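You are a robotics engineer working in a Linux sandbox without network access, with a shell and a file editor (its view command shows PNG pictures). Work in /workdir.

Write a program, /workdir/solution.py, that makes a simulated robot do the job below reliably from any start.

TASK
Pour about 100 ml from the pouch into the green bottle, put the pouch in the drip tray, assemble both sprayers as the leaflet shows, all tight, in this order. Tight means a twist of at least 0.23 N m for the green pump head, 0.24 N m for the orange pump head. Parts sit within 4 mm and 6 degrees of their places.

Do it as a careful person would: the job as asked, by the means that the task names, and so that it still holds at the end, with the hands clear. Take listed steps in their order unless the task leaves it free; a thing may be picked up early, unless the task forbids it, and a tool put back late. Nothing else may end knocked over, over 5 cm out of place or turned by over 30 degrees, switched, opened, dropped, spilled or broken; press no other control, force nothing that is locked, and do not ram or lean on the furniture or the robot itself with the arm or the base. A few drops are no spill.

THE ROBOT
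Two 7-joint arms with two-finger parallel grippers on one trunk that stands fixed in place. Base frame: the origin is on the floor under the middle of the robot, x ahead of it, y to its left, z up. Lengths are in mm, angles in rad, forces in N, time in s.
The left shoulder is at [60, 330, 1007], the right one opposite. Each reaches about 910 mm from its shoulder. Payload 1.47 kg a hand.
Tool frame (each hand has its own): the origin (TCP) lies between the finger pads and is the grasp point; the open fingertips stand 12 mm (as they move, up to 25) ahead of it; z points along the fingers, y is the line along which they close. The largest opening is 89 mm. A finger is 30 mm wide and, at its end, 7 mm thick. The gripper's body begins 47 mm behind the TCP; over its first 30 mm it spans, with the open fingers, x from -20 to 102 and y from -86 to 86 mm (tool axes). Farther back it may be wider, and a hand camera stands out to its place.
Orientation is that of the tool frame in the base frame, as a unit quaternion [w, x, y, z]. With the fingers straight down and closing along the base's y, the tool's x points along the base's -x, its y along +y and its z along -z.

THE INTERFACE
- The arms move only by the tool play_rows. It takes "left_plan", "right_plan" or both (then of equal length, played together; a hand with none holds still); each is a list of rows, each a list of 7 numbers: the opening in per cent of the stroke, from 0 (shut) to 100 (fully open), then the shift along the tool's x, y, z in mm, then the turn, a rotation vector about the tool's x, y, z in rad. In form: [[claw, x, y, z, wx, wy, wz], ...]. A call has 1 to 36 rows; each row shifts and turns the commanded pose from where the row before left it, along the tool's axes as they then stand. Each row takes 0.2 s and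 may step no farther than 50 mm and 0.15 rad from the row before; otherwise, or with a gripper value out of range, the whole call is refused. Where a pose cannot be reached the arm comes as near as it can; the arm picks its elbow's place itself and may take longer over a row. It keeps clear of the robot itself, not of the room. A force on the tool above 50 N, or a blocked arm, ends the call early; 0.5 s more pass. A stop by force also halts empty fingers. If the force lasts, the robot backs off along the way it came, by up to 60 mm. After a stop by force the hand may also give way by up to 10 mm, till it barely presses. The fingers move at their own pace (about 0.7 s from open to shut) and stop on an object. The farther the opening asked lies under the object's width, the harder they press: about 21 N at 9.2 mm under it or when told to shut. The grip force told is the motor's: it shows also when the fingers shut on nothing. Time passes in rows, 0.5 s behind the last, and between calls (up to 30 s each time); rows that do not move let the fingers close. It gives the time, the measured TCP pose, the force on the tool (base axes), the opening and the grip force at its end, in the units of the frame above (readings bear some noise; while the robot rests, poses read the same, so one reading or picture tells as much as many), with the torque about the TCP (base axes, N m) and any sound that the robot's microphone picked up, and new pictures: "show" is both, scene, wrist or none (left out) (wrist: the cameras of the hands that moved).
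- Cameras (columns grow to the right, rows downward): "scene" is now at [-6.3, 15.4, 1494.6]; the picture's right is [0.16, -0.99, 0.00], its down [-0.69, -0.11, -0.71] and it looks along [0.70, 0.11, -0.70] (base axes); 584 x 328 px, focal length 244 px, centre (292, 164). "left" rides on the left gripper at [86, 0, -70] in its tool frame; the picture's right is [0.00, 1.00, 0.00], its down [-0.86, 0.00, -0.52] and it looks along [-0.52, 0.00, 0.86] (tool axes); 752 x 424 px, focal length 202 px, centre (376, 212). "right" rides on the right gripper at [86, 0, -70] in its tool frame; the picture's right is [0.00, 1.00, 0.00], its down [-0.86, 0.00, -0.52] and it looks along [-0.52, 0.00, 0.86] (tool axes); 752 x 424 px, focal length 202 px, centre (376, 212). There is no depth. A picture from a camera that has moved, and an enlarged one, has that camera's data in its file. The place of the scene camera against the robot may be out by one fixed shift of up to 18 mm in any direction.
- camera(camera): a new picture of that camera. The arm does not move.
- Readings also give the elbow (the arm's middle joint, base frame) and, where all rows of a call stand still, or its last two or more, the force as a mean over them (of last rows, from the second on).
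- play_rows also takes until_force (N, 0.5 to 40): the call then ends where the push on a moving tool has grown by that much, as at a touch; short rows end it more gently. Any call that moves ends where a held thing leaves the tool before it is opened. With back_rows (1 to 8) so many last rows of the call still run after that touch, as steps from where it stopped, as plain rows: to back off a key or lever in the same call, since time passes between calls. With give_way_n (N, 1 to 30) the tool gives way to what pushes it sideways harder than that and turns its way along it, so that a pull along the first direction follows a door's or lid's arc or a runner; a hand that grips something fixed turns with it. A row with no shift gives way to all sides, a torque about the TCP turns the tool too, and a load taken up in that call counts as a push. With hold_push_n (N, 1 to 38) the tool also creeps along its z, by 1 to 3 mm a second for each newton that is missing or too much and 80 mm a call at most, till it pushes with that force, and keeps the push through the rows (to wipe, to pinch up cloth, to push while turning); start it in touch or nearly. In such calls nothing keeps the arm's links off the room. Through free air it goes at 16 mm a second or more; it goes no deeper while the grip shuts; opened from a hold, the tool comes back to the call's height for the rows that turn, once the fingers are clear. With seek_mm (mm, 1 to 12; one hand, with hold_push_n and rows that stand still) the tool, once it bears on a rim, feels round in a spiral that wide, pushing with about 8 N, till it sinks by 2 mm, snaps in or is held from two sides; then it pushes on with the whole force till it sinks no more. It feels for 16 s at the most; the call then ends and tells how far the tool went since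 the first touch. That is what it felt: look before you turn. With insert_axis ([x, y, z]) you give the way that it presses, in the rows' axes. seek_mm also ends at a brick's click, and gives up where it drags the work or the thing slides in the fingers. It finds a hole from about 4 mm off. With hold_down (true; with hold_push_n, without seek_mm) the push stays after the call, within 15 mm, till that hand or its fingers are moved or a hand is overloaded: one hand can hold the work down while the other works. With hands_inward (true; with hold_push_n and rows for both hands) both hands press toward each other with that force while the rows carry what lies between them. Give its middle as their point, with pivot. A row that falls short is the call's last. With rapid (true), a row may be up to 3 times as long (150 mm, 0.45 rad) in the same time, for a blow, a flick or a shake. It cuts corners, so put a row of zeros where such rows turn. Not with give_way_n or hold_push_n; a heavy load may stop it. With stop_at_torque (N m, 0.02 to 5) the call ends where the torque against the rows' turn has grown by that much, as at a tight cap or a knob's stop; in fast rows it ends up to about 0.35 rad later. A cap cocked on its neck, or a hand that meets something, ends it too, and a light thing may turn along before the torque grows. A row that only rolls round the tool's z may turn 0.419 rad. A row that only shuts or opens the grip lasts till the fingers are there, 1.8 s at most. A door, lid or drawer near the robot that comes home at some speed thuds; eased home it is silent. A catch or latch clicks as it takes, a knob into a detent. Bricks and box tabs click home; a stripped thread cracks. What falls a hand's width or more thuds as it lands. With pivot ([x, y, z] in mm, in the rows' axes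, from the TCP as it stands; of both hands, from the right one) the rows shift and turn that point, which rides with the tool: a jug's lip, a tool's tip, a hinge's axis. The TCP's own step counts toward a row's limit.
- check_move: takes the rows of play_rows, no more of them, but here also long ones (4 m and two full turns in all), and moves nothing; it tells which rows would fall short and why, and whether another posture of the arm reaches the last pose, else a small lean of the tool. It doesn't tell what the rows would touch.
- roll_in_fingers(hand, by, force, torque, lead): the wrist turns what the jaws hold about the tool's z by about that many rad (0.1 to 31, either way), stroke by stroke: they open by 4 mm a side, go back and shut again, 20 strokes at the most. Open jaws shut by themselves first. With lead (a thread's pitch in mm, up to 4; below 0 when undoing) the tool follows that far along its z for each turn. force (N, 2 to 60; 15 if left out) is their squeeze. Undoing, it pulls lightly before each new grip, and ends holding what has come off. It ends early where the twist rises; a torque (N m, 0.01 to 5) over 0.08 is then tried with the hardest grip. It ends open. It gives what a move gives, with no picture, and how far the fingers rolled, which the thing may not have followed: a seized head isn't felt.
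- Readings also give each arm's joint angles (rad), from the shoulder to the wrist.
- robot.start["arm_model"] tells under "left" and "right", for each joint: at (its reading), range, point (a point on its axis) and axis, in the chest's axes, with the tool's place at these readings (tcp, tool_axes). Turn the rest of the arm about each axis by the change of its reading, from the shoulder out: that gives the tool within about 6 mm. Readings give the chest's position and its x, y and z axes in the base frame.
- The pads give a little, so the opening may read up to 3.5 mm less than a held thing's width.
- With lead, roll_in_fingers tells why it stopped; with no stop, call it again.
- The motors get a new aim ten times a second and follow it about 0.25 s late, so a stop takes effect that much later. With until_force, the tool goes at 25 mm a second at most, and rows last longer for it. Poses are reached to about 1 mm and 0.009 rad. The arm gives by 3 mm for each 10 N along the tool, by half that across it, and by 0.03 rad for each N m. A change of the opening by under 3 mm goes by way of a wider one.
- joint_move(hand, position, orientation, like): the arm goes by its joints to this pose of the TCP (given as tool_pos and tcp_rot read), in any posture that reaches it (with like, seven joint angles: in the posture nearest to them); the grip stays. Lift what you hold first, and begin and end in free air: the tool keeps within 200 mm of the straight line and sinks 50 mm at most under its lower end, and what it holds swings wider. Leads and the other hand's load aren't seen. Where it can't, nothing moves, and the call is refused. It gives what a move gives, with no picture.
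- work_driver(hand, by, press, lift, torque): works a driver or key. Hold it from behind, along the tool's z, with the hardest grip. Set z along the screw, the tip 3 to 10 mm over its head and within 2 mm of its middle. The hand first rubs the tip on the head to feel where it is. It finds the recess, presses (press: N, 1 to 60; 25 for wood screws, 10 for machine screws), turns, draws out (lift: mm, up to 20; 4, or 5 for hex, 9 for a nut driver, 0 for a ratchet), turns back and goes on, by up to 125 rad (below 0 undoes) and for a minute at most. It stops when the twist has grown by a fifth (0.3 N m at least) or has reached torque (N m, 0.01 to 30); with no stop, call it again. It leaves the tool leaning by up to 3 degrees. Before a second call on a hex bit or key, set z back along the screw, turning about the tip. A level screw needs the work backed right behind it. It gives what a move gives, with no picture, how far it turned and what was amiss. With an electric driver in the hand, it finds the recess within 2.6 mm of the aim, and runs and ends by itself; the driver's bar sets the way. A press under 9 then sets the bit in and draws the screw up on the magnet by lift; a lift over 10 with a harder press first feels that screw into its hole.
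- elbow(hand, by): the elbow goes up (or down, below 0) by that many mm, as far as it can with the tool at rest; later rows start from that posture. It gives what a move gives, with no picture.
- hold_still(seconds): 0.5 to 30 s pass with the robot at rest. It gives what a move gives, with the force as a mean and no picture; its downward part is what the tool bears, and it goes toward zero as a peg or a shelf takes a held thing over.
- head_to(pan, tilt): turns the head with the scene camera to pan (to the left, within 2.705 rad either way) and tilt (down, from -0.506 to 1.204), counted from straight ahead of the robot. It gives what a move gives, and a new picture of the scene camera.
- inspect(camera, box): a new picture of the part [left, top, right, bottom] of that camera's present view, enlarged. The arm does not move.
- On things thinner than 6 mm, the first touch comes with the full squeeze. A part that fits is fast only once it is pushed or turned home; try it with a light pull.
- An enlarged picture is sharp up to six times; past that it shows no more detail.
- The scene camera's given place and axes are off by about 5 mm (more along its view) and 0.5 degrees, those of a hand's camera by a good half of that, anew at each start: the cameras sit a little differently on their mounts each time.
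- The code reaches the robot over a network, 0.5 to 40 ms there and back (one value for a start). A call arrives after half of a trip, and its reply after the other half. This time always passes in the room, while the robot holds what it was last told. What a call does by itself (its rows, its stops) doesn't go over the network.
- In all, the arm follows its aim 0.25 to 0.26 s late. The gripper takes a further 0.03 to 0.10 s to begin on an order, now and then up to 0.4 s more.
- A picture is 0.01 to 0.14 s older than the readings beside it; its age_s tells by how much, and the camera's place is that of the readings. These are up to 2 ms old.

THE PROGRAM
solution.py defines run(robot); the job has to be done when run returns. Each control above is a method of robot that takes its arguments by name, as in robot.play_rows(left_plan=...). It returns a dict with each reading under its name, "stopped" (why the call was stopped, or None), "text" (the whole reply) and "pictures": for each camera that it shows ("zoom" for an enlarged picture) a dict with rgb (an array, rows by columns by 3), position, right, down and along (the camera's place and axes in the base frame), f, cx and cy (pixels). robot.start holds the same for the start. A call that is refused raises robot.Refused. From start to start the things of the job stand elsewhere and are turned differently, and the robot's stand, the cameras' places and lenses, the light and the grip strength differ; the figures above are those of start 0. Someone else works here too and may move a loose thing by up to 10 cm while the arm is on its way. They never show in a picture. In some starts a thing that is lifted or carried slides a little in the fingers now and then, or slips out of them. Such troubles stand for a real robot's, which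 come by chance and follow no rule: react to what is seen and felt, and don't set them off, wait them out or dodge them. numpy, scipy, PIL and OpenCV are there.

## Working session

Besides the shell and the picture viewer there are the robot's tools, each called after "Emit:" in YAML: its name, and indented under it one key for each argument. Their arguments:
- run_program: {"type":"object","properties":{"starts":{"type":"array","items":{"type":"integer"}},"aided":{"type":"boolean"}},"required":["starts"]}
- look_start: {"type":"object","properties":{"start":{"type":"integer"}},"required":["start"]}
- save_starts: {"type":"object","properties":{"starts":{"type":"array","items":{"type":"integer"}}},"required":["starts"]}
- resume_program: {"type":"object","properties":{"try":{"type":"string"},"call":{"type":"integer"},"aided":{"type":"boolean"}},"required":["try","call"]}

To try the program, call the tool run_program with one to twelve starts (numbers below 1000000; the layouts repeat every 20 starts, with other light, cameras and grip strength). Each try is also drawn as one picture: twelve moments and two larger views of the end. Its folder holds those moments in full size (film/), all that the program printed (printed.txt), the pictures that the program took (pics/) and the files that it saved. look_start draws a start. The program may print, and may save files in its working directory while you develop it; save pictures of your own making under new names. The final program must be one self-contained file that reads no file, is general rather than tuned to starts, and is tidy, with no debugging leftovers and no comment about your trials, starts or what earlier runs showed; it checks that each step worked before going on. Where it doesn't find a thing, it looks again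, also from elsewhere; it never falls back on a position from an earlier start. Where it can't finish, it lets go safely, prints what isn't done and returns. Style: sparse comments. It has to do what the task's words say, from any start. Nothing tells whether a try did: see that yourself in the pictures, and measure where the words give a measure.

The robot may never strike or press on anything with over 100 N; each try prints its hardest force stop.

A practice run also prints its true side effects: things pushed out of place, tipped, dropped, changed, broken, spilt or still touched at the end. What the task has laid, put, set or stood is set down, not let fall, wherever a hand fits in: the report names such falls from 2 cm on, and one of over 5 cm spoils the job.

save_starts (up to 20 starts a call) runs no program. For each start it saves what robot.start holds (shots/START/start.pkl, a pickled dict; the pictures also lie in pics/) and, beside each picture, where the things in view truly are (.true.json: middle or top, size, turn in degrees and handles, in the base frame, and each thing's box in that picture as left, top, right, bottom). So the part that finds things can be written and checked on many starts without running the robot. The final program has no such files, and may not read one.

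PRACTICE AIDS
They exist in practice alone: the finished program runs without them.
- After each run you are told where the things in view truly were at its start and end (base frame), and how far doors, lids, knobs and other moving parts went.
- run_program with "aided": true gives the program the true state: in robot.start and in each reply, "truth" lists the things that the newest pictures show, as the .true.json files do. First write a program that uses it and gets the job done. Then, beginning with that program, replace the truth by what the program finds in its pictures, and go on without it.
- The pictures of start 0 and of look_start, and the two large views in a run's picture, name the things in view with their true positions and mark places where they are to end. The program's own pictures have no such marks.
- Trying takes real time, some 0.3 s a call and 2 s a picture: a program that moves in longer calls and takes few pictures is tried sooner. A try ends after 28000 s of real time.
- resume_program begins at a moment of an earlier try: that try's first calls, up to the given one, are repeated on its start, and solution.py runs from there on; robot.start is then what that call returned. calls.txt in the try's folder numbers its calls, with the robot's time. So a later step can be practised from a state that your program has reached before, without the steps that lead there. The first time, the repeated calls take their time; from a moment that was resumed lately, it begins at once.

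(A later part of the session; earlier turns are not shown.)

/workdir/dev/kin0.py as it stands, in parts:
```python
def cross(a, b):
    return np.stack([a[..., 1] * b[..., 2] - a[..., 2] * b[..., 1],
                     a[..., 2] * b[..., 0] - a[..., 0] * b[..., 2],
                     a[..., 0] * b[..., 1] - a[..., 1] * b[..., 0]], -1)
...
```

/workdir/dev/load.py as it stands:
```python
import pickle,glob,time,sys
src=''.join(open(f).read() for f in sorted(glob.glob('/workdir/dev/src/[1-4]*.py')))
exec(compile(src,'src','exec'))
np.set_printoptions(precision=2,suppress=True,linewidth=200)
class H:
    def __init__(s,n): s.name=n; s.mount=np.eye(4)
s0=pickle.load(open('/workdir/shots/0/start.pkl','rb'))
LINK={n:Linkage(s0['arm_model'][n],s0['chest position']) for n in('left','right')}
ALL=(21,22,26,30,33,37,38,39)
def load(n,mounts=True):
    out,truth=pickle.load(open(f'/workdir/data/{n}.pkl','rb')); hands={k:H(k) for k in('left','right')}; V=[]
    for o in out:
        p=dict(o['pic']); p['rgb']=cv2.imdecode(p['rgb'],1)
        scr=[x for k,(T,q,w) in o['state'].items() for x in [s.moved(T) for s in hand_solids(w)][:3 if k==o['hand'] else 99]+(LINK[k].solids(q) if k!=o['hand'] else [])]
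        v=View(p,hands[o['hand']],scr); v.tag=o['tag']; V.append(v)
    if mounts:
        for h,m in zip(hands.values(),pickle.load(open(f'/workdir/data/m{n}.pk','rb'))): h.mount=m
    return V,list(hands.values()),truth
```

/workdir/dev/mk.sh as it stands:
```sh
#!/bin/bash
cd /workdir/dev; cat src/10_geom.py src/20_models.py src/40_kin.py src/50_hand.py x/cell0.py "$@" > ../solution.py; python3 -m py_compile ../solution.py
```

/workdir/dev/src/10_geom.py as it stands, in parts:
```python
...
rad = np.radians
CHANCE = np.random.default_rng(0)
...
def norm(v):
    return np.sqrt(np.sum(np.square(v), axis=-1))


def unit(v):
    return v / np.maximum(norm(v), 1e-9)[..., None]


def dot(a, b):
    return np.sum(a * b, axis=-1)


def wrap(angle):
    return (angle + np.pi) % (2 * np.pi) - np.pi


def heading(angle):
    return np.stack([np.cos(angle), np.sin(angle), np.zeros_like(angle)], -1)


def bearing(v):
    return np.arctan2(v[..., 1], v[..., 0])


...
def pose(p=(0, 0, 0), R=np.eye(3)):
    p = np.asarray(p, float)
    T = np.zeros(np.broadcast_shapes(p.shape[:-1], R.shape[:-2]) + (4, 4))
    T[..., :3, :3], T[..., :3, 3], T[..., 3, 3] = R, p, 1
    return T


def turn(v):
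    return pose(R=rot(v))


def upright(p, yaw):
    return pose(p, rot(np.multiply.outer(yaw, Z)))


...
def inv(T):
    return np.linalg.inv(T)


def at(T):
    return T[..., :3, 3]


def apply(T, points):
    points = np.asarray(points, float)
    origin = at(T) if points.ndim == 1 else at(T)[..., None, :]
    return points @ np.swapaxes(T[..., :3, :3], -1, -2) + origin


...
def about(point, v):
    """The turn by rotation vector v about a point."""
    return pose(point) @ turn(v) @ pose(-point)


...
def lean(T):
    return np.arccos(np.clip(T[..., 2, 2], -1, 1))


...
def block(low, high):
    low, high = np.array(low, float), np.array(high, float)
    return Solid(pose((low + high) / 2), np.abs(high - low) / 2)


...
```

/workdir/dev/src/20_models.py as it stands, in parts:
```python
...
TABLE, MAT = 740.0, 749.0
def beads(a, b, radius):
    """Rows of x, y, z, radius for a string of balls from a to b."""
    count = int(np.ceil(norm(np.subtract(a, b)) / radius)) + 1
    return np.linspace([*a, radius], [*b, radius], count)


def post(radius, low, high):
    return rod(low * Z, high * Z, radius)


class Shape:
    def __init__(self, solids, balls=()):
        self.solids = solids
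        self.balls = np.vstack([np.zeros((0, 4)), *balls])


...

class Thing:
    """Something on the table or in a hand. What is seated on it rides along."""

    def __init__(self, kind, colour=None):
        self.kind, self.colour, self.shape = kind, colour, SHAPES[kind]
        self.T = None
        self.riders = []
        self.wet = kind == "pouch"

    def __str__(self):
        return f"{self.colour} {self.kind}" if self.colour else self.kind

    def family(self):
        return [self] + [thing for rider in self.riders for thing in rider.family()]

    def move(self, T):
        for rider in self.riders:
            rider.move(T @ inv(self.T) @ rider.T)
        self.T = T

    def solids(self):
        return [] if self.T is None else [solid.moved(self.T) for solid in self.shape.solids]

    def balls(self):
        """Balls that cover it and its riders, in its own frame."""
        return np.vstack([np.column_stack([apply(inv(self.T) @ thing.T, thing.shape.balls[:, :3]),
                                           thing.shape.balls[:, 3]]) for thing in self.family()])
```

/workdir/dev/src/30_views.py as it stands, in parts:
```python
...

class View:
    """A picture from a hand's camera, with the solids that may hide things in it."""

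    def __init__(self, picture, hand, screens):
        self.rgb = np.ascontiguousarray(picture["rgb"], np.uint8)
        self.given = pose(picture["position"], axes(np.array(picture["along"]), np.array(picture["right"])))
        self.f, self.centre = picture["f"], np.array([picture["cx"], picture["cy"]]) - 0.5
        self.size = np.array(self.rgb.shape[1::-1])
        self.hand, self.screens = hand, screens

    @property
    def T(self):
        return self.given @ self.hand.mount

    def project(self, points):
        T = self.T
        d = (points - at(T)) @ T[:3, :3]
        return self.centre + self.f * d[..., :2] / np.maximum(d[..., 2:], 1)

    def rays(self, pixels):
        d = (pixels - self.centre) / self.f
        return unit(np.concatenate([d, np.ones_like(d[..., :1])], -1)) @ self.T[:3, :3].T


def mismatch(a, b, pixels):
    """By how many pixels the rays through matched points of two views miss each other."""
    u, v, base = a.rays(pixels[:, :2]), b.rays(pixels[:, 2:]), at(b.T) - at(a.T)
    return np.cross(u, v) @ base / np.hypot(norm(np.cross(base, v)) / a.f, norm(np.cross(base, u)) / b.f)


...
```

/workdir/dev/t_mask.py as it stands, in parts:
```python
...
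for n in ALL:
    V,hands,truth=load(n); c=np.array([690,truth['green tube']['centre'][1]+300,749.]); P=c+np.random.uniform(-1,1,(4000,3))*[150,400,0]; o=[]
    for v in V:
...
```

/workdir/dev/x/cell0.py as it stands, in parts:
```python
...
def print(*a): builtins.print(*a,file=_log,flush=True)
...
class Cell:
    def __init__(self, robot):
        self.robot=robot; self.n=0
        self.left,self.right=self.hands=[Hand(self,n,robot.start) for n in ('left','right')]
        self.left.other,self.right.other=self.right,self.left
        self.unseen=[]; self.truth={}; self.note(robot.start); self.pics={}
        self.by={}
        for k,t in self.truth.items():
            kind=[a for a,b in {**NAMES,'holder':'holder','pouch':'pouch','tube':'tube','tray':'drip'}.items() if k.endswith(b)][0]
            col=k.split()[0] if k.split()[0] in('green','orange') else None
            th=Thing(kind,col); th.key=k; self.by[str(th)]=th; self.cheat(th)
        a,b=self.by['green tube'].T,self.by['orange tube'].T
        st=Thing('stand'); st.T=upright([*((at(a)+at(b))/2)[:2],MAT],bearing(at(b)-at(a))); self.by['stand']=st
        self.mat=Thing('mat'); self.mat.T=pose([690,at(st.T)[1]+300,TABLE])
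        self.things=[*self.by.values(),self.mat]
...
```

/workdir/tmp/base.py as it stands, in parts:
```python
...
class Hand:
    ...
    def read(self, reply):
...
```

View /workdir/tmp/m.png

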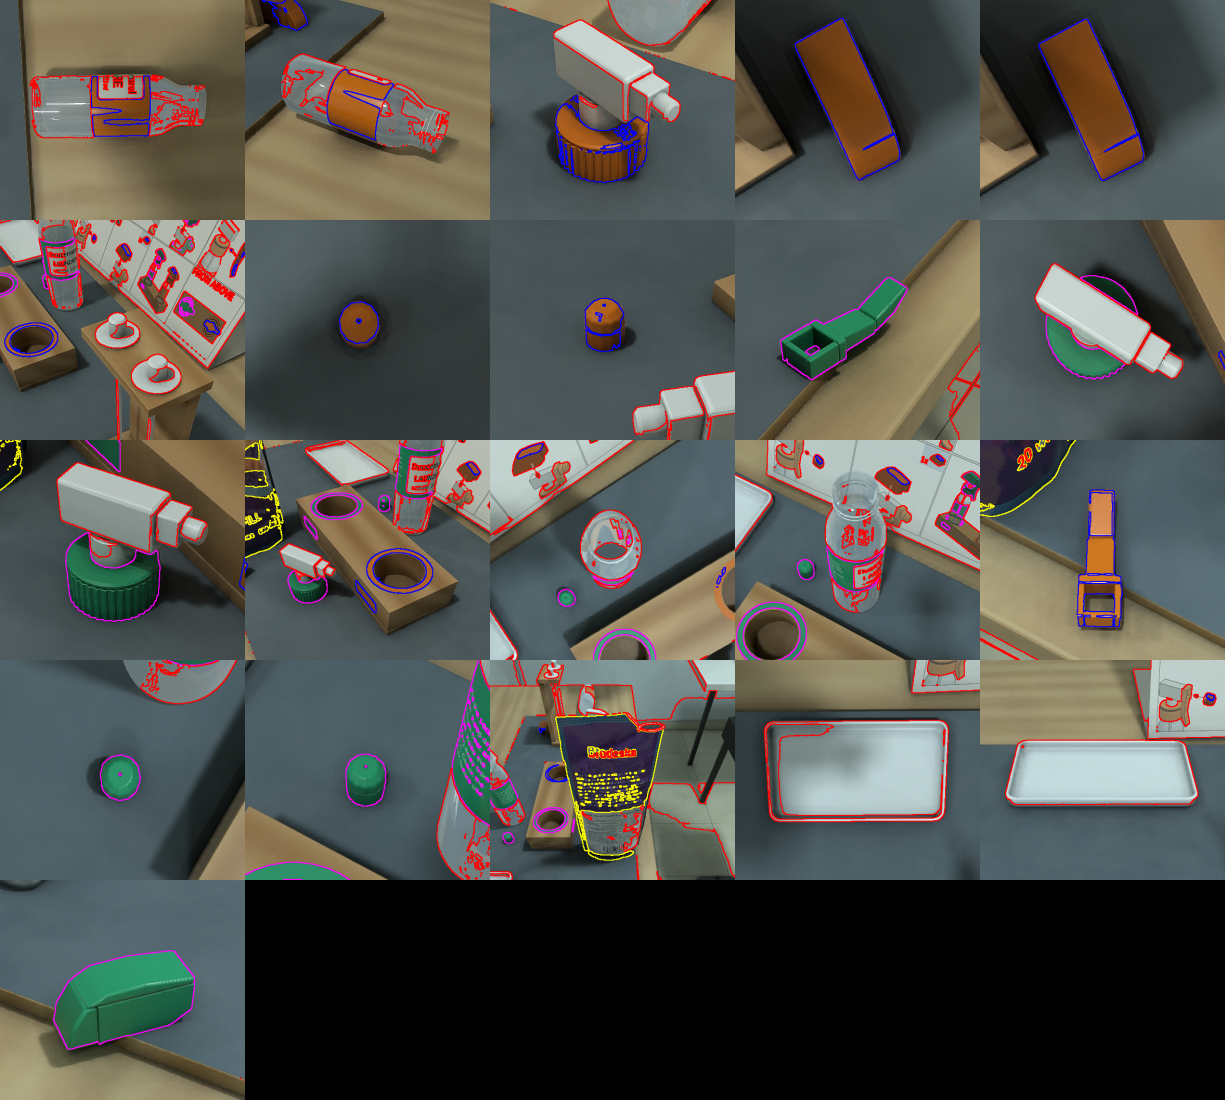

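```bash
cd /workdir/dev; cat > t_col2.py <<'E'
from load import *
for n in ALL:
    V,hands,truth=load(n); o=[]
    th=truth['bottle holder']; Hd=upright(th['centre'],rad(th['yaw'])); hd=truth['orange sprayer hood']
    U=np.random.uniform(-1,1,(600,3))
    sets=[np.array([690,0,749])+U*[130,300,0],np.array([900,-500,740])+U*[30,100,0],apply(Hd,U*[30,35,0]+[0,0,19]),apply(Hd,heading(U[:,0]*3.2)*31+[75,0,19]),apply(upright(hd['centre'],rad(hd['yaw'])),U*[12,6,0]+[3,0,12]),np.array(truth['spray drip']['top'])+U*[25,25,0]]
    for h in hands:
        r=[]
        for P in sets:
            c=[]
            for v in V[:16]:
                if v.hand is h:
                    uv=v.project(P).round().astype(int); uv=uv[((uv>0)&(uv<v.size)).all(1)]; c.append(v.rgb[uv[:,1],uv[:,0]])
            c=np.log(np.vstack(c+[np.ones((1,3))])+4.); r.append(np.median(np.c_[c[:,0]-c[:,1],c[:,1]-c[:,2],c[:,1]],0))
        print(n,h.name[0],r[0],*[x-r[0] for x in r[1:]])
E
python3 t_col2.py
```

```text
21 l [-0.15 -0.04  4.56] [ 0.15  0.04 -2.95] [0.33 0.41 0.33] [0.66 0.85 0.21] [0.68 1.06 0.26] [0.08 0.05 0.67]
21 r [-0.11 -0.02  4.58] [0.23 0.33 0.36] [0.33 0.41 0.27] [0.64 0.78 0.19] [0.62 0.69 0.25] [0.08 0.05 0.7 ]
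22 l [-0.08  0.04  4.53] [ 0.08 -0.04 -2.92] [0.33 0.42 0.27] [0.65 0.87 0.18] [0.69 1.19 0.13] [0.07 0.04 0.69]
22 r [-0.11  0.01  4.62] [0.23 0.33 0.39] [0.34 0.41 0.24] [0.66 0.89 0.16] [0.69 1.17 0.15] [0.07 0.04 0.76]
26 l [-0.06  0.01  4.42] [ 0.06 -0.01 -2.81] [0.34 0.42 0.3 ] [0.67 0.91 0.18] [0.58 0.59 0.34] [0.07 0.05 0.7 ]
26 r [-0.05  0.    4.43] [0.24 0.34 0.36] [0.34 0.42 0.27] [0.66 0.85 0.12] [0.69 1.08 0.13] [0.07 0.05 0.76]
30 l [-0.19 -0.07  4.57] [ 0.19  0.07 -2.97] [0.33 0.38 0.2 ] [0.66 0.79 0.15] [ 0.64  0.74 -0.34] [0.08 0.06 0.77]
30 r [-0.13 -0.02  4.49] [0.24 0.33 0.4 ] [0.34 0.41 0.27] [0.68 0.89 0.16] [ 0.35  0.47 -0.24] [0.08 0.05 0.86]
33 l [-0.09 -0.01  4.57] [ 0.09  0.01 -2.97] [0.34 0.43 0.25] [0.67 0.95 0.15] [ 0.09  0.01 -2.97] [0.07 0.05 0.7 ]
33 r [-0.1   0.    4.45] [0.23 0.34 0.42] [0.35 0.45 0.25] [0.67 0.97 0.18] [0.69 1.18 0.19] [0.08 0.05 0.8 ]
37 l [-0.08  0.    4.62] [ 0.08  0.   -3.01] [0.34 0.43 0.24] [0.67 0.94 0.16] [0.67 1.08 0.23] [0.08 0.05 0.45]
37 r [-0.12 -0.01  4.49] [0.23 0.34 0.42] [0.34 0.43 0.22] [0.68 0.99 0.17] [0.66 0.89 0.28] [0.08 0.05 0.79]
38 l [-0.13 -0.03  4.52] [ 0.13  0.03 -2.91] [0.34 0.4  0.27] [0.65 0.82 0.16] [ 0.13  0.03 -2.91] [0.07 0.04 0.65]
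38 r [-0.13  0.05  4.49] [0.23 0.32 0.37] [0.35 0.41 0.26] [0.67 0.87 0.17] [0.69 1.16 0.16] [0.07 0.04 0.7 ]
39 l [-0.02  0.04  4.37] [ 0.02 -0.04 -2.76] [0.34 0.42 0.29] [0.66 0.89 0.19] [0.67 1.07 0.24] [0.06 0.06 0.41]
39 r [-0.03  0.04  4.3 ] [0.24 0.33 0.41] [0.35 0.42 0.23] [0.68 0.95 0.15] [0.69 1.08 0.15] [0.07 0.06 0.38]
```

```bash
cd /workdir/dev; python3 - <<'E'
s=open('src/20_models.py').read()
a=s.index('class Shape'); b=s.index('class Thing')
s=s[:a]+'''def rings(*profile, x=0.0):
    """Points on circles round an upright axis, given as radius and height."""
    return np.vstack([radius * heading(rad(np.arange(0, 360, 15))) + [x, 0, z] for radius, z in profile])


def mirrored(*points):
    return np.vstack([points, np.multiply(points, [1, -1, 1])]).astype(float)


def prism(half_width, *profile):
    return mirrored(*[(x, half_width, z) for x, z in profile])


def stances(*ways):
    """Orientations from pairs of a rotation vector in degrees and a count of bearings."""
    return np.vstack([turn(np.outer(np.arange(count) * 2 * np.pi / count, Z)) @ turn(rad(tipped))
                      for tipped, count in ways])


class Shape:
    """Solids stand for a thing at rest, balls for it when carried, patches for how it looks.

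    A patch is a colour ("own" is the thing's) and points that span it. The first patch
    shows about `span` mm wide, at one of the `heights` over the table.
    """

    def __init__(self, solids, balls=(), patches=(), stances=None, span=None, heights=None):
        self.solids, self.patches = solids, patches
        self.balls = np.vstack([np.zeros((0, 4)), *balls])
        self.stances, self.span, self.heights = stances, span, heights


ANY_SIDE = stances((0 * X, 8), (90 * X, 6), (-90 * X, 6), (180 * X, 6))
SHAPES = {
    "holder": Shape(
        [block([-120, -42, 0], [120, 42, 38])],
        [beads([-103, y, 19], [103, y, 19], 19) for y in (-25, 25)],
        [("green", rings((35, 38.3), x=-75)), ("orange", rings((35, 38.3), x=75))],
        stances((0 * X, 24)), (60, 80), [45]),
    "pouch": Shape(
        [block([-52, -28, 0], [52, 28, 125]), block([-60, -20, 125], [60, 20, 190]),
         block([-63, -10, 190], [63, 10, 251])],
        [beads([x, 0, 26], [x * 1.2, 0, 170], 26) for x in (-28, 0, 28)]
        + [beads([-50, 0, z], [50, 0, z], 14) for z in (208, 237)],
        [("purple", mirrored((-55, 0, 0), (55, 0, 0), (-60, 0, 130), (60, 0, 130), (-63, 0, 251),
                             (17, 0, 251), (62, 0, 230), (0, 28, 0), (-30, 22, 0), (30, 22, 0),
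                             (0, 28, 100), (-30, 22, 100), (30, 22, 100), (0, 20, 160)))],
        stances((0 * X, 12)), (120, 400), [130]),
    "tray": Shape(
        [block([-90, -47.5, 0], [90, 47.5, 12])], [],
        [("white", mirrored((-90, 42, 12), (-85, 47.5, 12), (85, 47.5, 12), (90, 42, 12),
                            (-85, 43, 2), (85, 43, 2)))],
        stances((0 * X, 7)), (140, 230), [16]),
    "bottle": Shape(
        [post(26, 0, 122), post(17, 122, 150)],
        [beads([0, 0, 26], [0, 0, 104], 26), beads([0, 0, 133], [0, 0, 133], 17)]
        + [beads([x, -13, 8], [x, 13, 8], 8) for x in (-13, 13)],
        [("own", rings((26.2, 52), (26.2, 102)))],
        stances((0 * X, 1), (90 * X, 5)), (42, 85), [85, 40]),
    "tube": Shape(
        [post(3.5, 0, 140), post(16.5, 139, 144), post(6.5, 144, 156)],
        [beads([0, 0, 4], [0, 0, 130], 4)],
        [("white", rings((16.5, 141), (16.5, 143), (6.5, 156)))],
        stances((0 * X, 1)), (26, 44), [175]),
    "head": Shape(
        [post(21, 0, 22), post(9, 22, 34), block([-22, -8, 32], [24, 8, 52]),
         block([24, -6, 36], [42, 6, 48])],
        [beads([x, -9, 9], [x, 9, 9], 9) for x in (-9, 9)] + [beads([-14, 0, 42], [34, 0, 42], 9)],
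        [("own", rings((21, 0), (21, 20), (19.5, 22))),
         ("white", np.vstack([prism(8, (-22, 34), (-22, 52), (24, 34), (24, 52)),
                              prism(6, (34, 37), (34, 49)), prism(3, (42, 40), (42, 46)),
                              rings((8, 24))[::3]]))],
        stances((0 * X, 8), (100 * X, 8), (-100 * X, 8), (-90 * Y, 8)), (30, 56), [22]),
    "hood": Shape(
        [block([-30.5, -11.5, 0], [30.5, 11.5, 25])],
        [beads([-20, 0, 12], [20, 0, 12], 11.5)],
        [("own", prism(11.5, (-30.2, 0), (-27.9, 9.7), (-20.8, 19.1), (-16.5, 21.1), (-10, 23.5),
                       (8, 24.5), (17.8, 23.4), (30.1, 22), (30.1, 6.2), (19.5, 0)))],
        ANY_SIDE, (38, 76), [20]),
    "trigger": Shape(
        [block([-31.5, -9.5, 0], [-10.7, 9.5, 10]), block([-10.7, -6.5, 0], [31.5, 6.5, 14])],
        [beads([-27, y, 5], [-15, y, 5], 5) for y in (-4.5, 4.5)] + [beads([-8, 0, 6], [26, 0, 10], 6)],
        [("own", np.vstack([prism(9.5, (-31.5, 0), (-31.5, 10), (-11, 0), (-11, 10)),
                            prism(6.5, (10.5, 0), (22.5, 4), (31.3, 11.5), (29.3, 13.6))]))],
        ANY_SIDE, (38, 76), [12]),
    "nozzle": Shape(
        [post(9, 0, 17)], [beads([0, 0, 8.5], [0, 0, 8.5], 8.5)],
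        [("own", rings((8.9, 0), (8.9, 14), (5.75, 17)))],
        stances((0 * X, 1), (180 * X, 1), (90 * X, 8)), (12, 30), [14]),
    "stand": Shape([block([-48, -32, 0], [48, 32, 162])]),
    "mat": Shape([block([-170, -440, 0], [170, 440, 9])]),
}


'''+s[b:]
s=s.replace('''        self.wet = kind == "pouch"
''','''        self.wet = kind == "pouch"
        self.patches = [(colour if hue == "own" else hue, points) for hue, points in self.shape.patches]
''')
open('src/20_models.py','w').write(s)

s=open('src/30_views.py').read()
s=s.replace('''class View:''','''COMPASS = heading(rad(np.arange(0, 360, 15)))[:, :2]
HUES = {  # from log red/green, log green/blue and log brightness, all against the mat
    "green": lambda a, b, light: (a < -0.3) & (b > 0.13),
    "orange": lambda a, b, light: (a + 0.3 * b > 0.66) & (b > 0.35),
    "purple": lambda a, b, light: b - 0.15 * np.abs(a) < -0.15,
    "white": lambda a, b, light: (np.abs(a - 0.06) < 0.09) & (np.abs(b - 0.05) < 0.1) & (light > 0.3),
    "wood": lambda a, b, light: (a > 0.12) & (b > 0.2),
}


def blocked(eye, points, solids):
    """Whether one of the solids, taken as a box, lies between the eye and each point."""
    if not solids:
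        return np.zeros(np.broadcast_shapes(eye.shape, points.shape)[:-1], bool)
    into = inv(np.array([solid.T for solid in solids]))
    half = np.array([solid.half + solid.radius * (X + Y) for solid in solids])
    a, b = (np.tensordot(p, into[:, :3, :3], (-1, -1)) + at(into) for p in (eye, points))
    step = 1 / (b - a + 1e-9)
    first, last = (-a * step - half * np.abs(step)).max(-1), (-a * step + half * np.abs(step)).min(-1)
    return (np.maximum(first, 0) < np.minimum(last, 1)).any(-1)


class View:''')
s=s.replace('''        self.hand, self.screens = hand, screens
''','''        self.hand, self.screens = hand, screens
        self.found = {}
''')
s=s.replace('''

def mismatch''','''
    def frames(self, pixels):
        return ((pixels > 2) & (pixels < self.size - 3)).all(-1)

    def sample(self, image, points):
        """Values of an image like this one at points in space, nan where it doesn't show them."""
        pixels = self.project(points)
        u, v = np.moveaxis(np.clip(pixels.round(), 0, self.size - 1).astype(int), -1, 0)
        values = image[v, u].astype(float)
        values[~self.frames(pixels)] = np.nan
        return values

    def mask(self, hue):
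        smooth = cv2.GaussianBlur(self.rgb.astype(np.float32), (0, 0), 0.9)
        r, g, b = cv2.split(np.log((smooth + 4) / (self.hand.grey + 4).astype(np.float32)))
        return HUES[hue](r - g, g - b, g).astype(np.uint8)

    def blobs(self, hue):
        """For each blob of this colour, how far it reaches in each direction of the compass."""
        if hue not in self.found:
            contours = cv2.findContours(self.mask(hue), cv2.RETR_LIST, cv2.CHAIN_APPROX_SIMPLE)[0]
            self.found[hue] = np.reshape([(c[:, 0] @ COMPASS.T).max(0) for c in contours
                                          if cv2.contourArea(c, True) < -8], (-1, len(COMPASS)))
        return self.found[hue]


def mismatch''')
open('src/30_views.py','w').write(s)
E
cat > src/35_fit.py <<'E'


# ---------------------------------------------------------------- fitting shapes to pictures

def contacts(thing, poses, view, slack, screens):
    """Compare the outline of the thing, at each of the poses, with the blobs inside it.

    For each patch and compass direction this gives the outermost point, the direction in space,
    how many mm the blobs reach beyond that point, and how uncertain that is (inf if hidden).
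    """
    T, rows, out = view.T, np.arange(len(poses))[:, None], []
    for hue, points in thing.patches:
        P = apply(poses, points)
        pixels = view.project(P)
        reach = pixels @ COMPASS.T
        scale = np.abs((P.mean(1, keepdims=True) - at(T)) @ T[:3, 2]) / view.f
        blobs = view.blobs(hue)
        inside = (blobs < (reach.max(1) + slack / scale + 1)[:, None]).all(-1)
        seen = np.where(inside[..., None], blobs, -1e4).max(1, initial=-1e4)
        shown = view.frames(pixels)
        if thing.kind == "bottle":  # only the near side of the label shows its colour
            outward = unit(points * (X + Y)) @ np.swapaxes(poses[:, :3, :3], 1, 2)
            facing = dot(outward, unit(at(T) - P))
            reach[facing < -0.05] -= 1e3
            shown &= facing.max(1, keepdims=True) > 0.35
        outer = reach.argmax(1)
        P, shown = P[rows, outer], shown[rows, outer]
        if screens is not None:
            shown &= ~blocked(at(T), P, screens + view.screens)
        across = COMPASS @ T[:3, :2].T
        sight = unit(P - at(T))
        across = unit(across - T[:3, 2] * (dot(sight, across) / (sight @ T[:3, 2]))[..., None])
        blur = 0.4 + scale * (1 + view.f / 1500)
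        out.append((P, across, (seen - reach.max(1)) * scale, np.where(shown, blur, np.inf)))
    return out


def align(thing, poses, views, slacks, screens=None, stiffness=np.eye(6) * 1e-3):
    """Refine each of the poses. Also gives the share of the outline that fits, and how much was seen.

    The stiffness weighs shifts (mm) and turns (rad) away from the given poses.
    """
    centre = np.vstack([points for _, points in thing.patches]).mean(0)
    moved = np.zeros((len(poses), 6, 1))
    for slack in slacks:
        found = [c for view in views for c in contacts(thing, poses, view, slack, screens)]
        P, across, miss, blur = (np.concatenate(column, 1) for column in zip(*found))
        middle = apply(poses, centre)
        J = np.concatenate([across, np.cross(P - middle[:, None], across)], -1)
        weight = 1 / (1 + (miss / (blur + slack / 6)) ** 2) ** 2 / blur ** 2
        weighted = np.swapaxes(J * weight[..., None], 1, 2)
        step = np.linalg.solve(weighted @ J + stiffness + np.diag([0.01] * 3 + [10] * 3),
                               weighted @ miss[..., None] - stiffness @ moved)
        moved += step
        poses = pose(step[:, :3, 0]) @ about(middle, step[:, 3:, 0]) @ poses
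    shown = np.isfinite(blur)
    fitting = shown / (1 + ((miss - (J @ step)[..., 0]) / blur) ** 2)
    return poses, fitting.sum(1) / (shown.sum(1) + 4), shown.sum(1) / len(COMPASS) / len(thing.patches)


def recognise(thing, spot, views, screens):
    """The best pose of the thing with its first patch near this spot, and how well it fits."""
    views = [view for view in views if view.frames(view.project(spot))]
    poses = pose(spot) @ thing.shape.stances @ pose(-thing.patches[0][1].mean(0))
    slacks = max(thing.shape.span[1] / 7, 20) * np.array([1, 0.8, 0.6, 0.4, 0.25])
    poses, quality, _ = align(thing, poses, views, slacks)
    poses, quality, _ = align(thing, poses[np.argsort(-quality)[:4]], views, (8, 5, 3, 3), screens)
    return poses[quality.argmax()], quality.max()


def spots(thing, views):
    """Places at which several views show a blob like the thing's first patch."""
    half, (narrow, wide) = len(COMPASS) // 2, thing.shape.span
    places = [np.zeros((0, 3))]
    for view in views:
        blobs = view.blobs(thing.patches[0][0])
        rays, eye = view.rays(blobs @ COMPASS / half), at(view.T)
        for height in thing.shape.heights:
            way = (TABLE + height - eye[2]) / rays[:, 2]
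            span = (blobs[:, :half] + blobs[:, half:]).max(1) * way * (rays @ view.T[:3, 2]) / view.f
            places.append((eye + way[:, None] * rays)[(span > narrow) & (span < wide)])
    places = np.vstack(places)
    places = places[(np.abs(places[:, :2] - [700, 0]) < [250, 800]).all(1)]
    while len(places) > 1:
        close = norm(places[:, None] - places) < 6 + narrow / 3
        group = close[close.sum(1).argmax()]
        if group.sum() < 2:
            break
        yield np.median(places[group], 0)
        places = places[~group]
E
cat >> load.py <<'E'
_load=load
def load(n,mounts=True):
    V,hands,truth=_load(n,mounts); P=np.array([690,0,749])+CHANCE.uniform(-1,1,(500,3))*[130,300,0]
    for h in hands: h.grey=np.nanmedian(np.vstack([v.sample(v.rgb,P) for v in V[:16] if v.hand is h]),0)
    return V,hands,truth
NAMES={'bottle':'bottle','head':'pump head','trigger':'trigger lever','nozzle':'nozzle','hood':'sprayer hood','tube':'tube'}
MID={'bottle':[0,0,75],'head':[1,0,26],'trigger':[0,0,7],'nozzle':[0,0,8.4],'hood':[0,0,12.2],'holder':[0,0,19],'pouch':[0,0,125.4],'tube':[0,0,78],'tray':[0,0,4]}
def things(truth):
    out=[]
    for k,key in (('holder','bottle holder'),('pouch','pouch'),('tray','spray drip')): t=Thing(k); t.true=truth[key]; out.append(t)
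    for k in NAMES:
        for c in('green','orange'): t=Thing(k,c); t.true=truth[c+' '+NAMES[k]]; out.append(t)
    for t in out: t.P=np.array(t.true.get('centre',t.true.get('top'))); t.T0=upright(t.P,rad(t.true['yaw']))@pose(-np.array(MID[t.kind]))
    return out
def err(t,T):
    dy=np.degrees(wrap(bearing(T[:3,0])-rad(t.true['yaw'])))
    if t.kind in('nozzle','bottle','tube'): dy=0
    if t.kind=='tray': dy=(dy+90)%180-90
    return np.r_[apply(T,MID[t.kind])-t.P,dy,np.degrees(lean(T))-t.true.get('tilt',0)]
def draw(v,t,T):
    o=v.rgb.copy()
    for (hue,pts),(P,ac,miss,blur) in zip(t.patches,contacts(t,T[None],v,4,[])):
        o[cv2.morphologyEx(v.mask(hue),cv2.MORPH_GRADIENT,np.ones((2,2)))>0]=(0,255,255)
        cv2.polylines(o,[(v.project(P[0])*8).astype(np.int32)],True,(255,0,0),1,cv2.LINE_AA,3)
    return o
def sheet(tiles,cols,scale=1):
    tiles=[cv2.resize(t,None,fx=scale,fy=scale,interpolation=cv2.INTER_AREA) for t in tiles]; n=len(tiles); tiles+=[tiles[0]*0]*cols
    cv2.imwrite('/workdir/tmp/m.png',np.vstack([np.hstack(tiles[i:i+cols]) for i in range(0,n,cols)])[...,::-1])
E
cat > t_fit.py <<'E'
from load import *
R={}
for n in ALL:
    V,hands,truth=load(n); TH=things(truth)
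    for t in TH: t.T=t.T0
    for t in TH:
        vs=[v for v in V if v.tag==str(t).replace('orange tube','green tube')]
        t0=time.process_time()
        spot=apply(t.T0,t.patches[0][1].mean(0)) if t.true.get('tilt',0)<30 else t.P
        T,q=recognise(t,spot+CHANCE.normal(size=3)*3,vs,[s for o in TH if o is not t and o.true.get('tilt',0)<30 for s in o.solids()])
        e=err(t,T); R.setdefault(t.kind,[]).append(np.r_[e,q,time.process_time()-t0])
        if abs(e[:3]).max()>2.2 or abs(e[3:]).max()>5 or q<.5: print(n,t,e,q.round(2),t.true.get('tilt'))
for k,v in R.items(): print('%8s'%k,np.median(v,0),np.percentile(abs(v-np.median(v,0)),75,axis=0))
E
timeout 500 python3 t_fit.py
```

```text
21 green bottle [ 1.98 -2.23 -1.5   0.   17.38] 0.47 0
21 orange bottle [-1.1  -1.78  0.72  0.   12.02] 0.51 0
21 green head [ 0.54 -0.72  0.3  -3.5   2.71] 0.39 111
21 orange head [ 0.74 -2.52  0.16 -0.33  1.19] 0.48 0
21 green nozzle [  0.87  -0.67  -2.98   0.   176.47] 0.73 0
21 orange nozzle [ 2.47 -1.94  1.84  0.    6.56] 0.61 0
21 orange hood [ 2.62 -1.24  0.75 -0.03  1.57] 0.47 0
21 green tube [-0.88 -8.43  1.03  0.    6.86] 0.58 0
21 orange tube [ -4.54 -13.31   2.68   0.    10.25] 0.39 0
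22 pouch [-1.32 -0.93 -0.29  1.46  0.14] 0.3 11
22 tray [-0.38  0.38 -3.31  0.18  1.69] 0.61 None
22 green bottle [-2.14 -1.33 -1.71  0.    6.64] 0.54 0
22 orange bottle [-3.25  0.04  3.69  0.   14.02] 0.45 0
22 orange head [-0.57 -0.13 -1.03  0.87  0.69] 0.45 0
22 orange trigger [ 1.33  0.73 -0.69 -1.82  6.06] 0.56 0
22 orange nozzle [ 0.44 -0.32  0.47  0.    5.02] 0.7 0
22 green tube [-4.96  5.27  0.43  0.    6.3 ] 0.5 0
22 orange tube [-3.28  2.44  0.17  0.    4.05] 0.71 0
26 pouch [ 0.99  0.8  -0.29 -0.48  1.68] 0.41 0
26 green bottle [ 0.75  0.31 -0.03  0.   14.51] 0.5 0
26 orange bottle [-0.69  1.25  0.91  0.    9.05] 0.56 0
26 green head [ 1.71 -0.19  0.47 -0.98 -1.66] 0.4 19
26 green trigger [ 1.17  0.48 -0.21  0.27  6.66] 0.62 0
26 green nozzle [   0.86    0.33    4.3     0.   -171.32] 0.77 180
26 green tube [-3.99 -0.38  0.26  0.    4.  ] 0.74 0
26 orange tube [-5.05 -3.39  0.2   0.    5.84] 0.51 0
30 pouch [2.05 0.43 0.12 2.14 0.75] 0.34 0
30 green bottle [-1.64 -1.23  0.46  0.    7.82] 0.48 0
30 orange nozzle [  0.03  -0.54  -2.54   0.   175.  ] 0.76 0
30 orange hood [  1.77   2.13  -9.72   0.56 154.73] 0.73 0
30 green tube [-4.83 -1.49 -0.64  0.    4.56] 0.72 0
30 orange tube [-4.38  2.56 -0.77  0.    5.1 ] 0.72 0
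33 pouch [ 0.22  0.69 -0.31  1.39  0.69] 0.45 0
33 green bottle [  5.78   0.15 -26.72   0.   118.66] 0.16 0
33 orange bottle [ 0.19 -0.34  0.28  0.    3.14] 0.4 0
33 green trigger [  0.19  -0.3    1.36  -0.05 169.09] 0.58 0
33 green nozzle [ -0.11  -0.68  -2.19   0.   178.56] 0.83 0
33 orange nozzle [ -0.05  -0.31  -1.96   0.   177.83] 0.73 0
33 green tube [-3.27 -1.48 -0.24  0.    2.91] 0.75 0
33 orange tube [-3.21  0.51 -0.45  0.    3.01] 0.74 0
37 tray [-2.03 -0.5   3.21 -0.22  3.29] 0.72 None
37 green bottle [-0.53 -1.77 -0.87  0.    9.1 ] 0.58 0
37 orange bottle [ 14.35  -8.79 -14.67   0.     1.46] 0.65 0
37 green nozzle [  0.95   0.25   1.59   0.   -71.71] 0.65 94
37 orange nozzle [ 0.44  1.35  4.09  0.   90.  ] 0.0 0
37 green tube [-2.77  4.17  0.19  0.    4.63] 0.52 0
37 orange tube [-2.93  2.92 -0.04  0.    3.89] 0.73 0
38 pouch [ 0.32 -0.13 -2.41  0.05  0.07] 0.46 0
38 tray [ 1.29 -0.82 -3.82 -0.24  1.08] 0.51 None
38 green bottle [ 16.96   9.53 -15.94   0.     2.89] 0.43 0
38 orange bottle [-1.7  -0.87  2.65  0.    9.01] 0.47 0
38 green trigger [  1.06  -0.34   2.06   0.9  149.84] 0.49 21
38 orange trigger [ 1.3  -0.55 -0.09  0.01  7.96] 0.58 0
38 green nozzle [ 0.61 -1.09  1.4   0.   -6.23] 0.69 180
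38 orange nozzle [  0.85   0.12  -1.89   0.   174.43] 0.67 0
38 green tube [-2.62 -2.95  0.39  0.    3.47] 0.72 0
39 pouch [-0.81 -1.28  0.4   0.15  0.68] 0.3 0
39 green bottle [-2.55 -2.38  0.72  0.   11.38] 0.58 0
39 orange bottle [-0.78 -6.9  -4.42  0.    7.96] 0.43 0
39 green trigger [-0.68 -0.52  0.13 -0.7   8.17] 0.59 0
39 orange trigger [  0.34  -0.23  -1.13  -0.42 173.4 ] 0.48 0
39 green nozzle [-0.04 -0.9   0.56  0.    8.39] 0.68 0
39 orange nozzle [  0.05  -0.34  -3.37   0.   175.99] 0.73 0
39 orange hood [-0.66 -0.44  0.03 -0.96  2.15] 0.49 0
39 green tube [-2.82 -3.41 -0.46  0.    3.62] 0.75 0
39 orange tube [-3.86  2.29 -0.54  0.    4.49] 0.62 0
  holder [ 0.22 -0.51 -0.15 -0.12  0.68  0.84  0.11] [0.52 0.46 0.4  0.18 0.28 0.03 0.  ]
   pouch [ 0.27 -0.41 -0.29  0.58  0.72  0.43  0.05] [1.21 0.93 0.67 0.93 0.59 0.13 0.  ]
    tray [ 0.01 -0.53 -1.1  -0.23  1.5   0.58  0.05] [1.35 1.23 2.34 0.52 0.97 0.08 0.  ]
  bottle [-0.61 -1.08 -0.32  0.    9.03  0.49  0.06] [2.6  1.62 4.03 0.   6.49 0.09 0.  ]
    head [ 0.14 -0.42 -0.55 -0.02  1.2   0.55  0.12] [0.63 0.42 0.74 0.91 0.54 0.1  0.01]
 trigger [ 0.58 -0.18 -0.39 -0.21  4.53  0.58  0.06] [0.62 0.67 0.77 1.13 3.48 0.07 0.  ]
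  nozzle [ 0.36 -0.33  0.51  0.    7.47  0.73  0.06] [  0.51   0.75   3.16   0.   168.64   0.08   0.  ]
    hood [ 0.39 -0.43 -0.04  0.28  1.69  0.68  0.06] [0.9  0.91 0.77 1.14 0.61 0.05 0.  ]
    tube [-3.28  0.06  0.18  0.    4.27  0.72  0.03] [1.33 3.63 0.74 0.   1.49 0.15 0.02]
```

```bash
cd /workdir/dev; cat > t_ov.py <<'E'
from load import *
tiles=[]; cache={}
for a in sys.argv[1:]:
    n,name=a.split(':'); name=name.replace('_',' ')
    if n not in cache: cache={n:load(int(n))}
    V,hands,truth=cache[n]; t=[t for t in things(truth) if str(t)==name][0]; vs=[v for v in V if v.tag==name]
    if t.true.get('tilt'): T=recognise(t,t.P,vs,[])[0]
    else: T=align(t,t.T0[None],vs,(8,5,3,3),[],np.diag([.01,.01,1,1e8,1e8,10]))[0][0]
    for v in vs:
        o=draw(v,t,T); uv=v.project(apply(T,np.vstack([p for _,p in t.patches]))); c=(uv.max(0)+uv.min(0))/2; r=int((uv.max(0)-uv.min(0)).max()*1.15)
        tiles.append(cv2.resize(cv2.getRectSubPix(o,(r,r),tuple(c)),(210,210),interpolation=cv2.INTER_AREA if r>210 else cv2.INTER_CUBIC))
sheet(tiles,6)
E
python3 t_ov.py 33:green_nozzle 37:green_nozzle 26:green_nozzle 33:orange_nozzle 33:green_trigger 39:orange_trigger 33:green_bottle 22:orange_bottle 39:pouch 22:orange_head
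```

```text
(no output)
```

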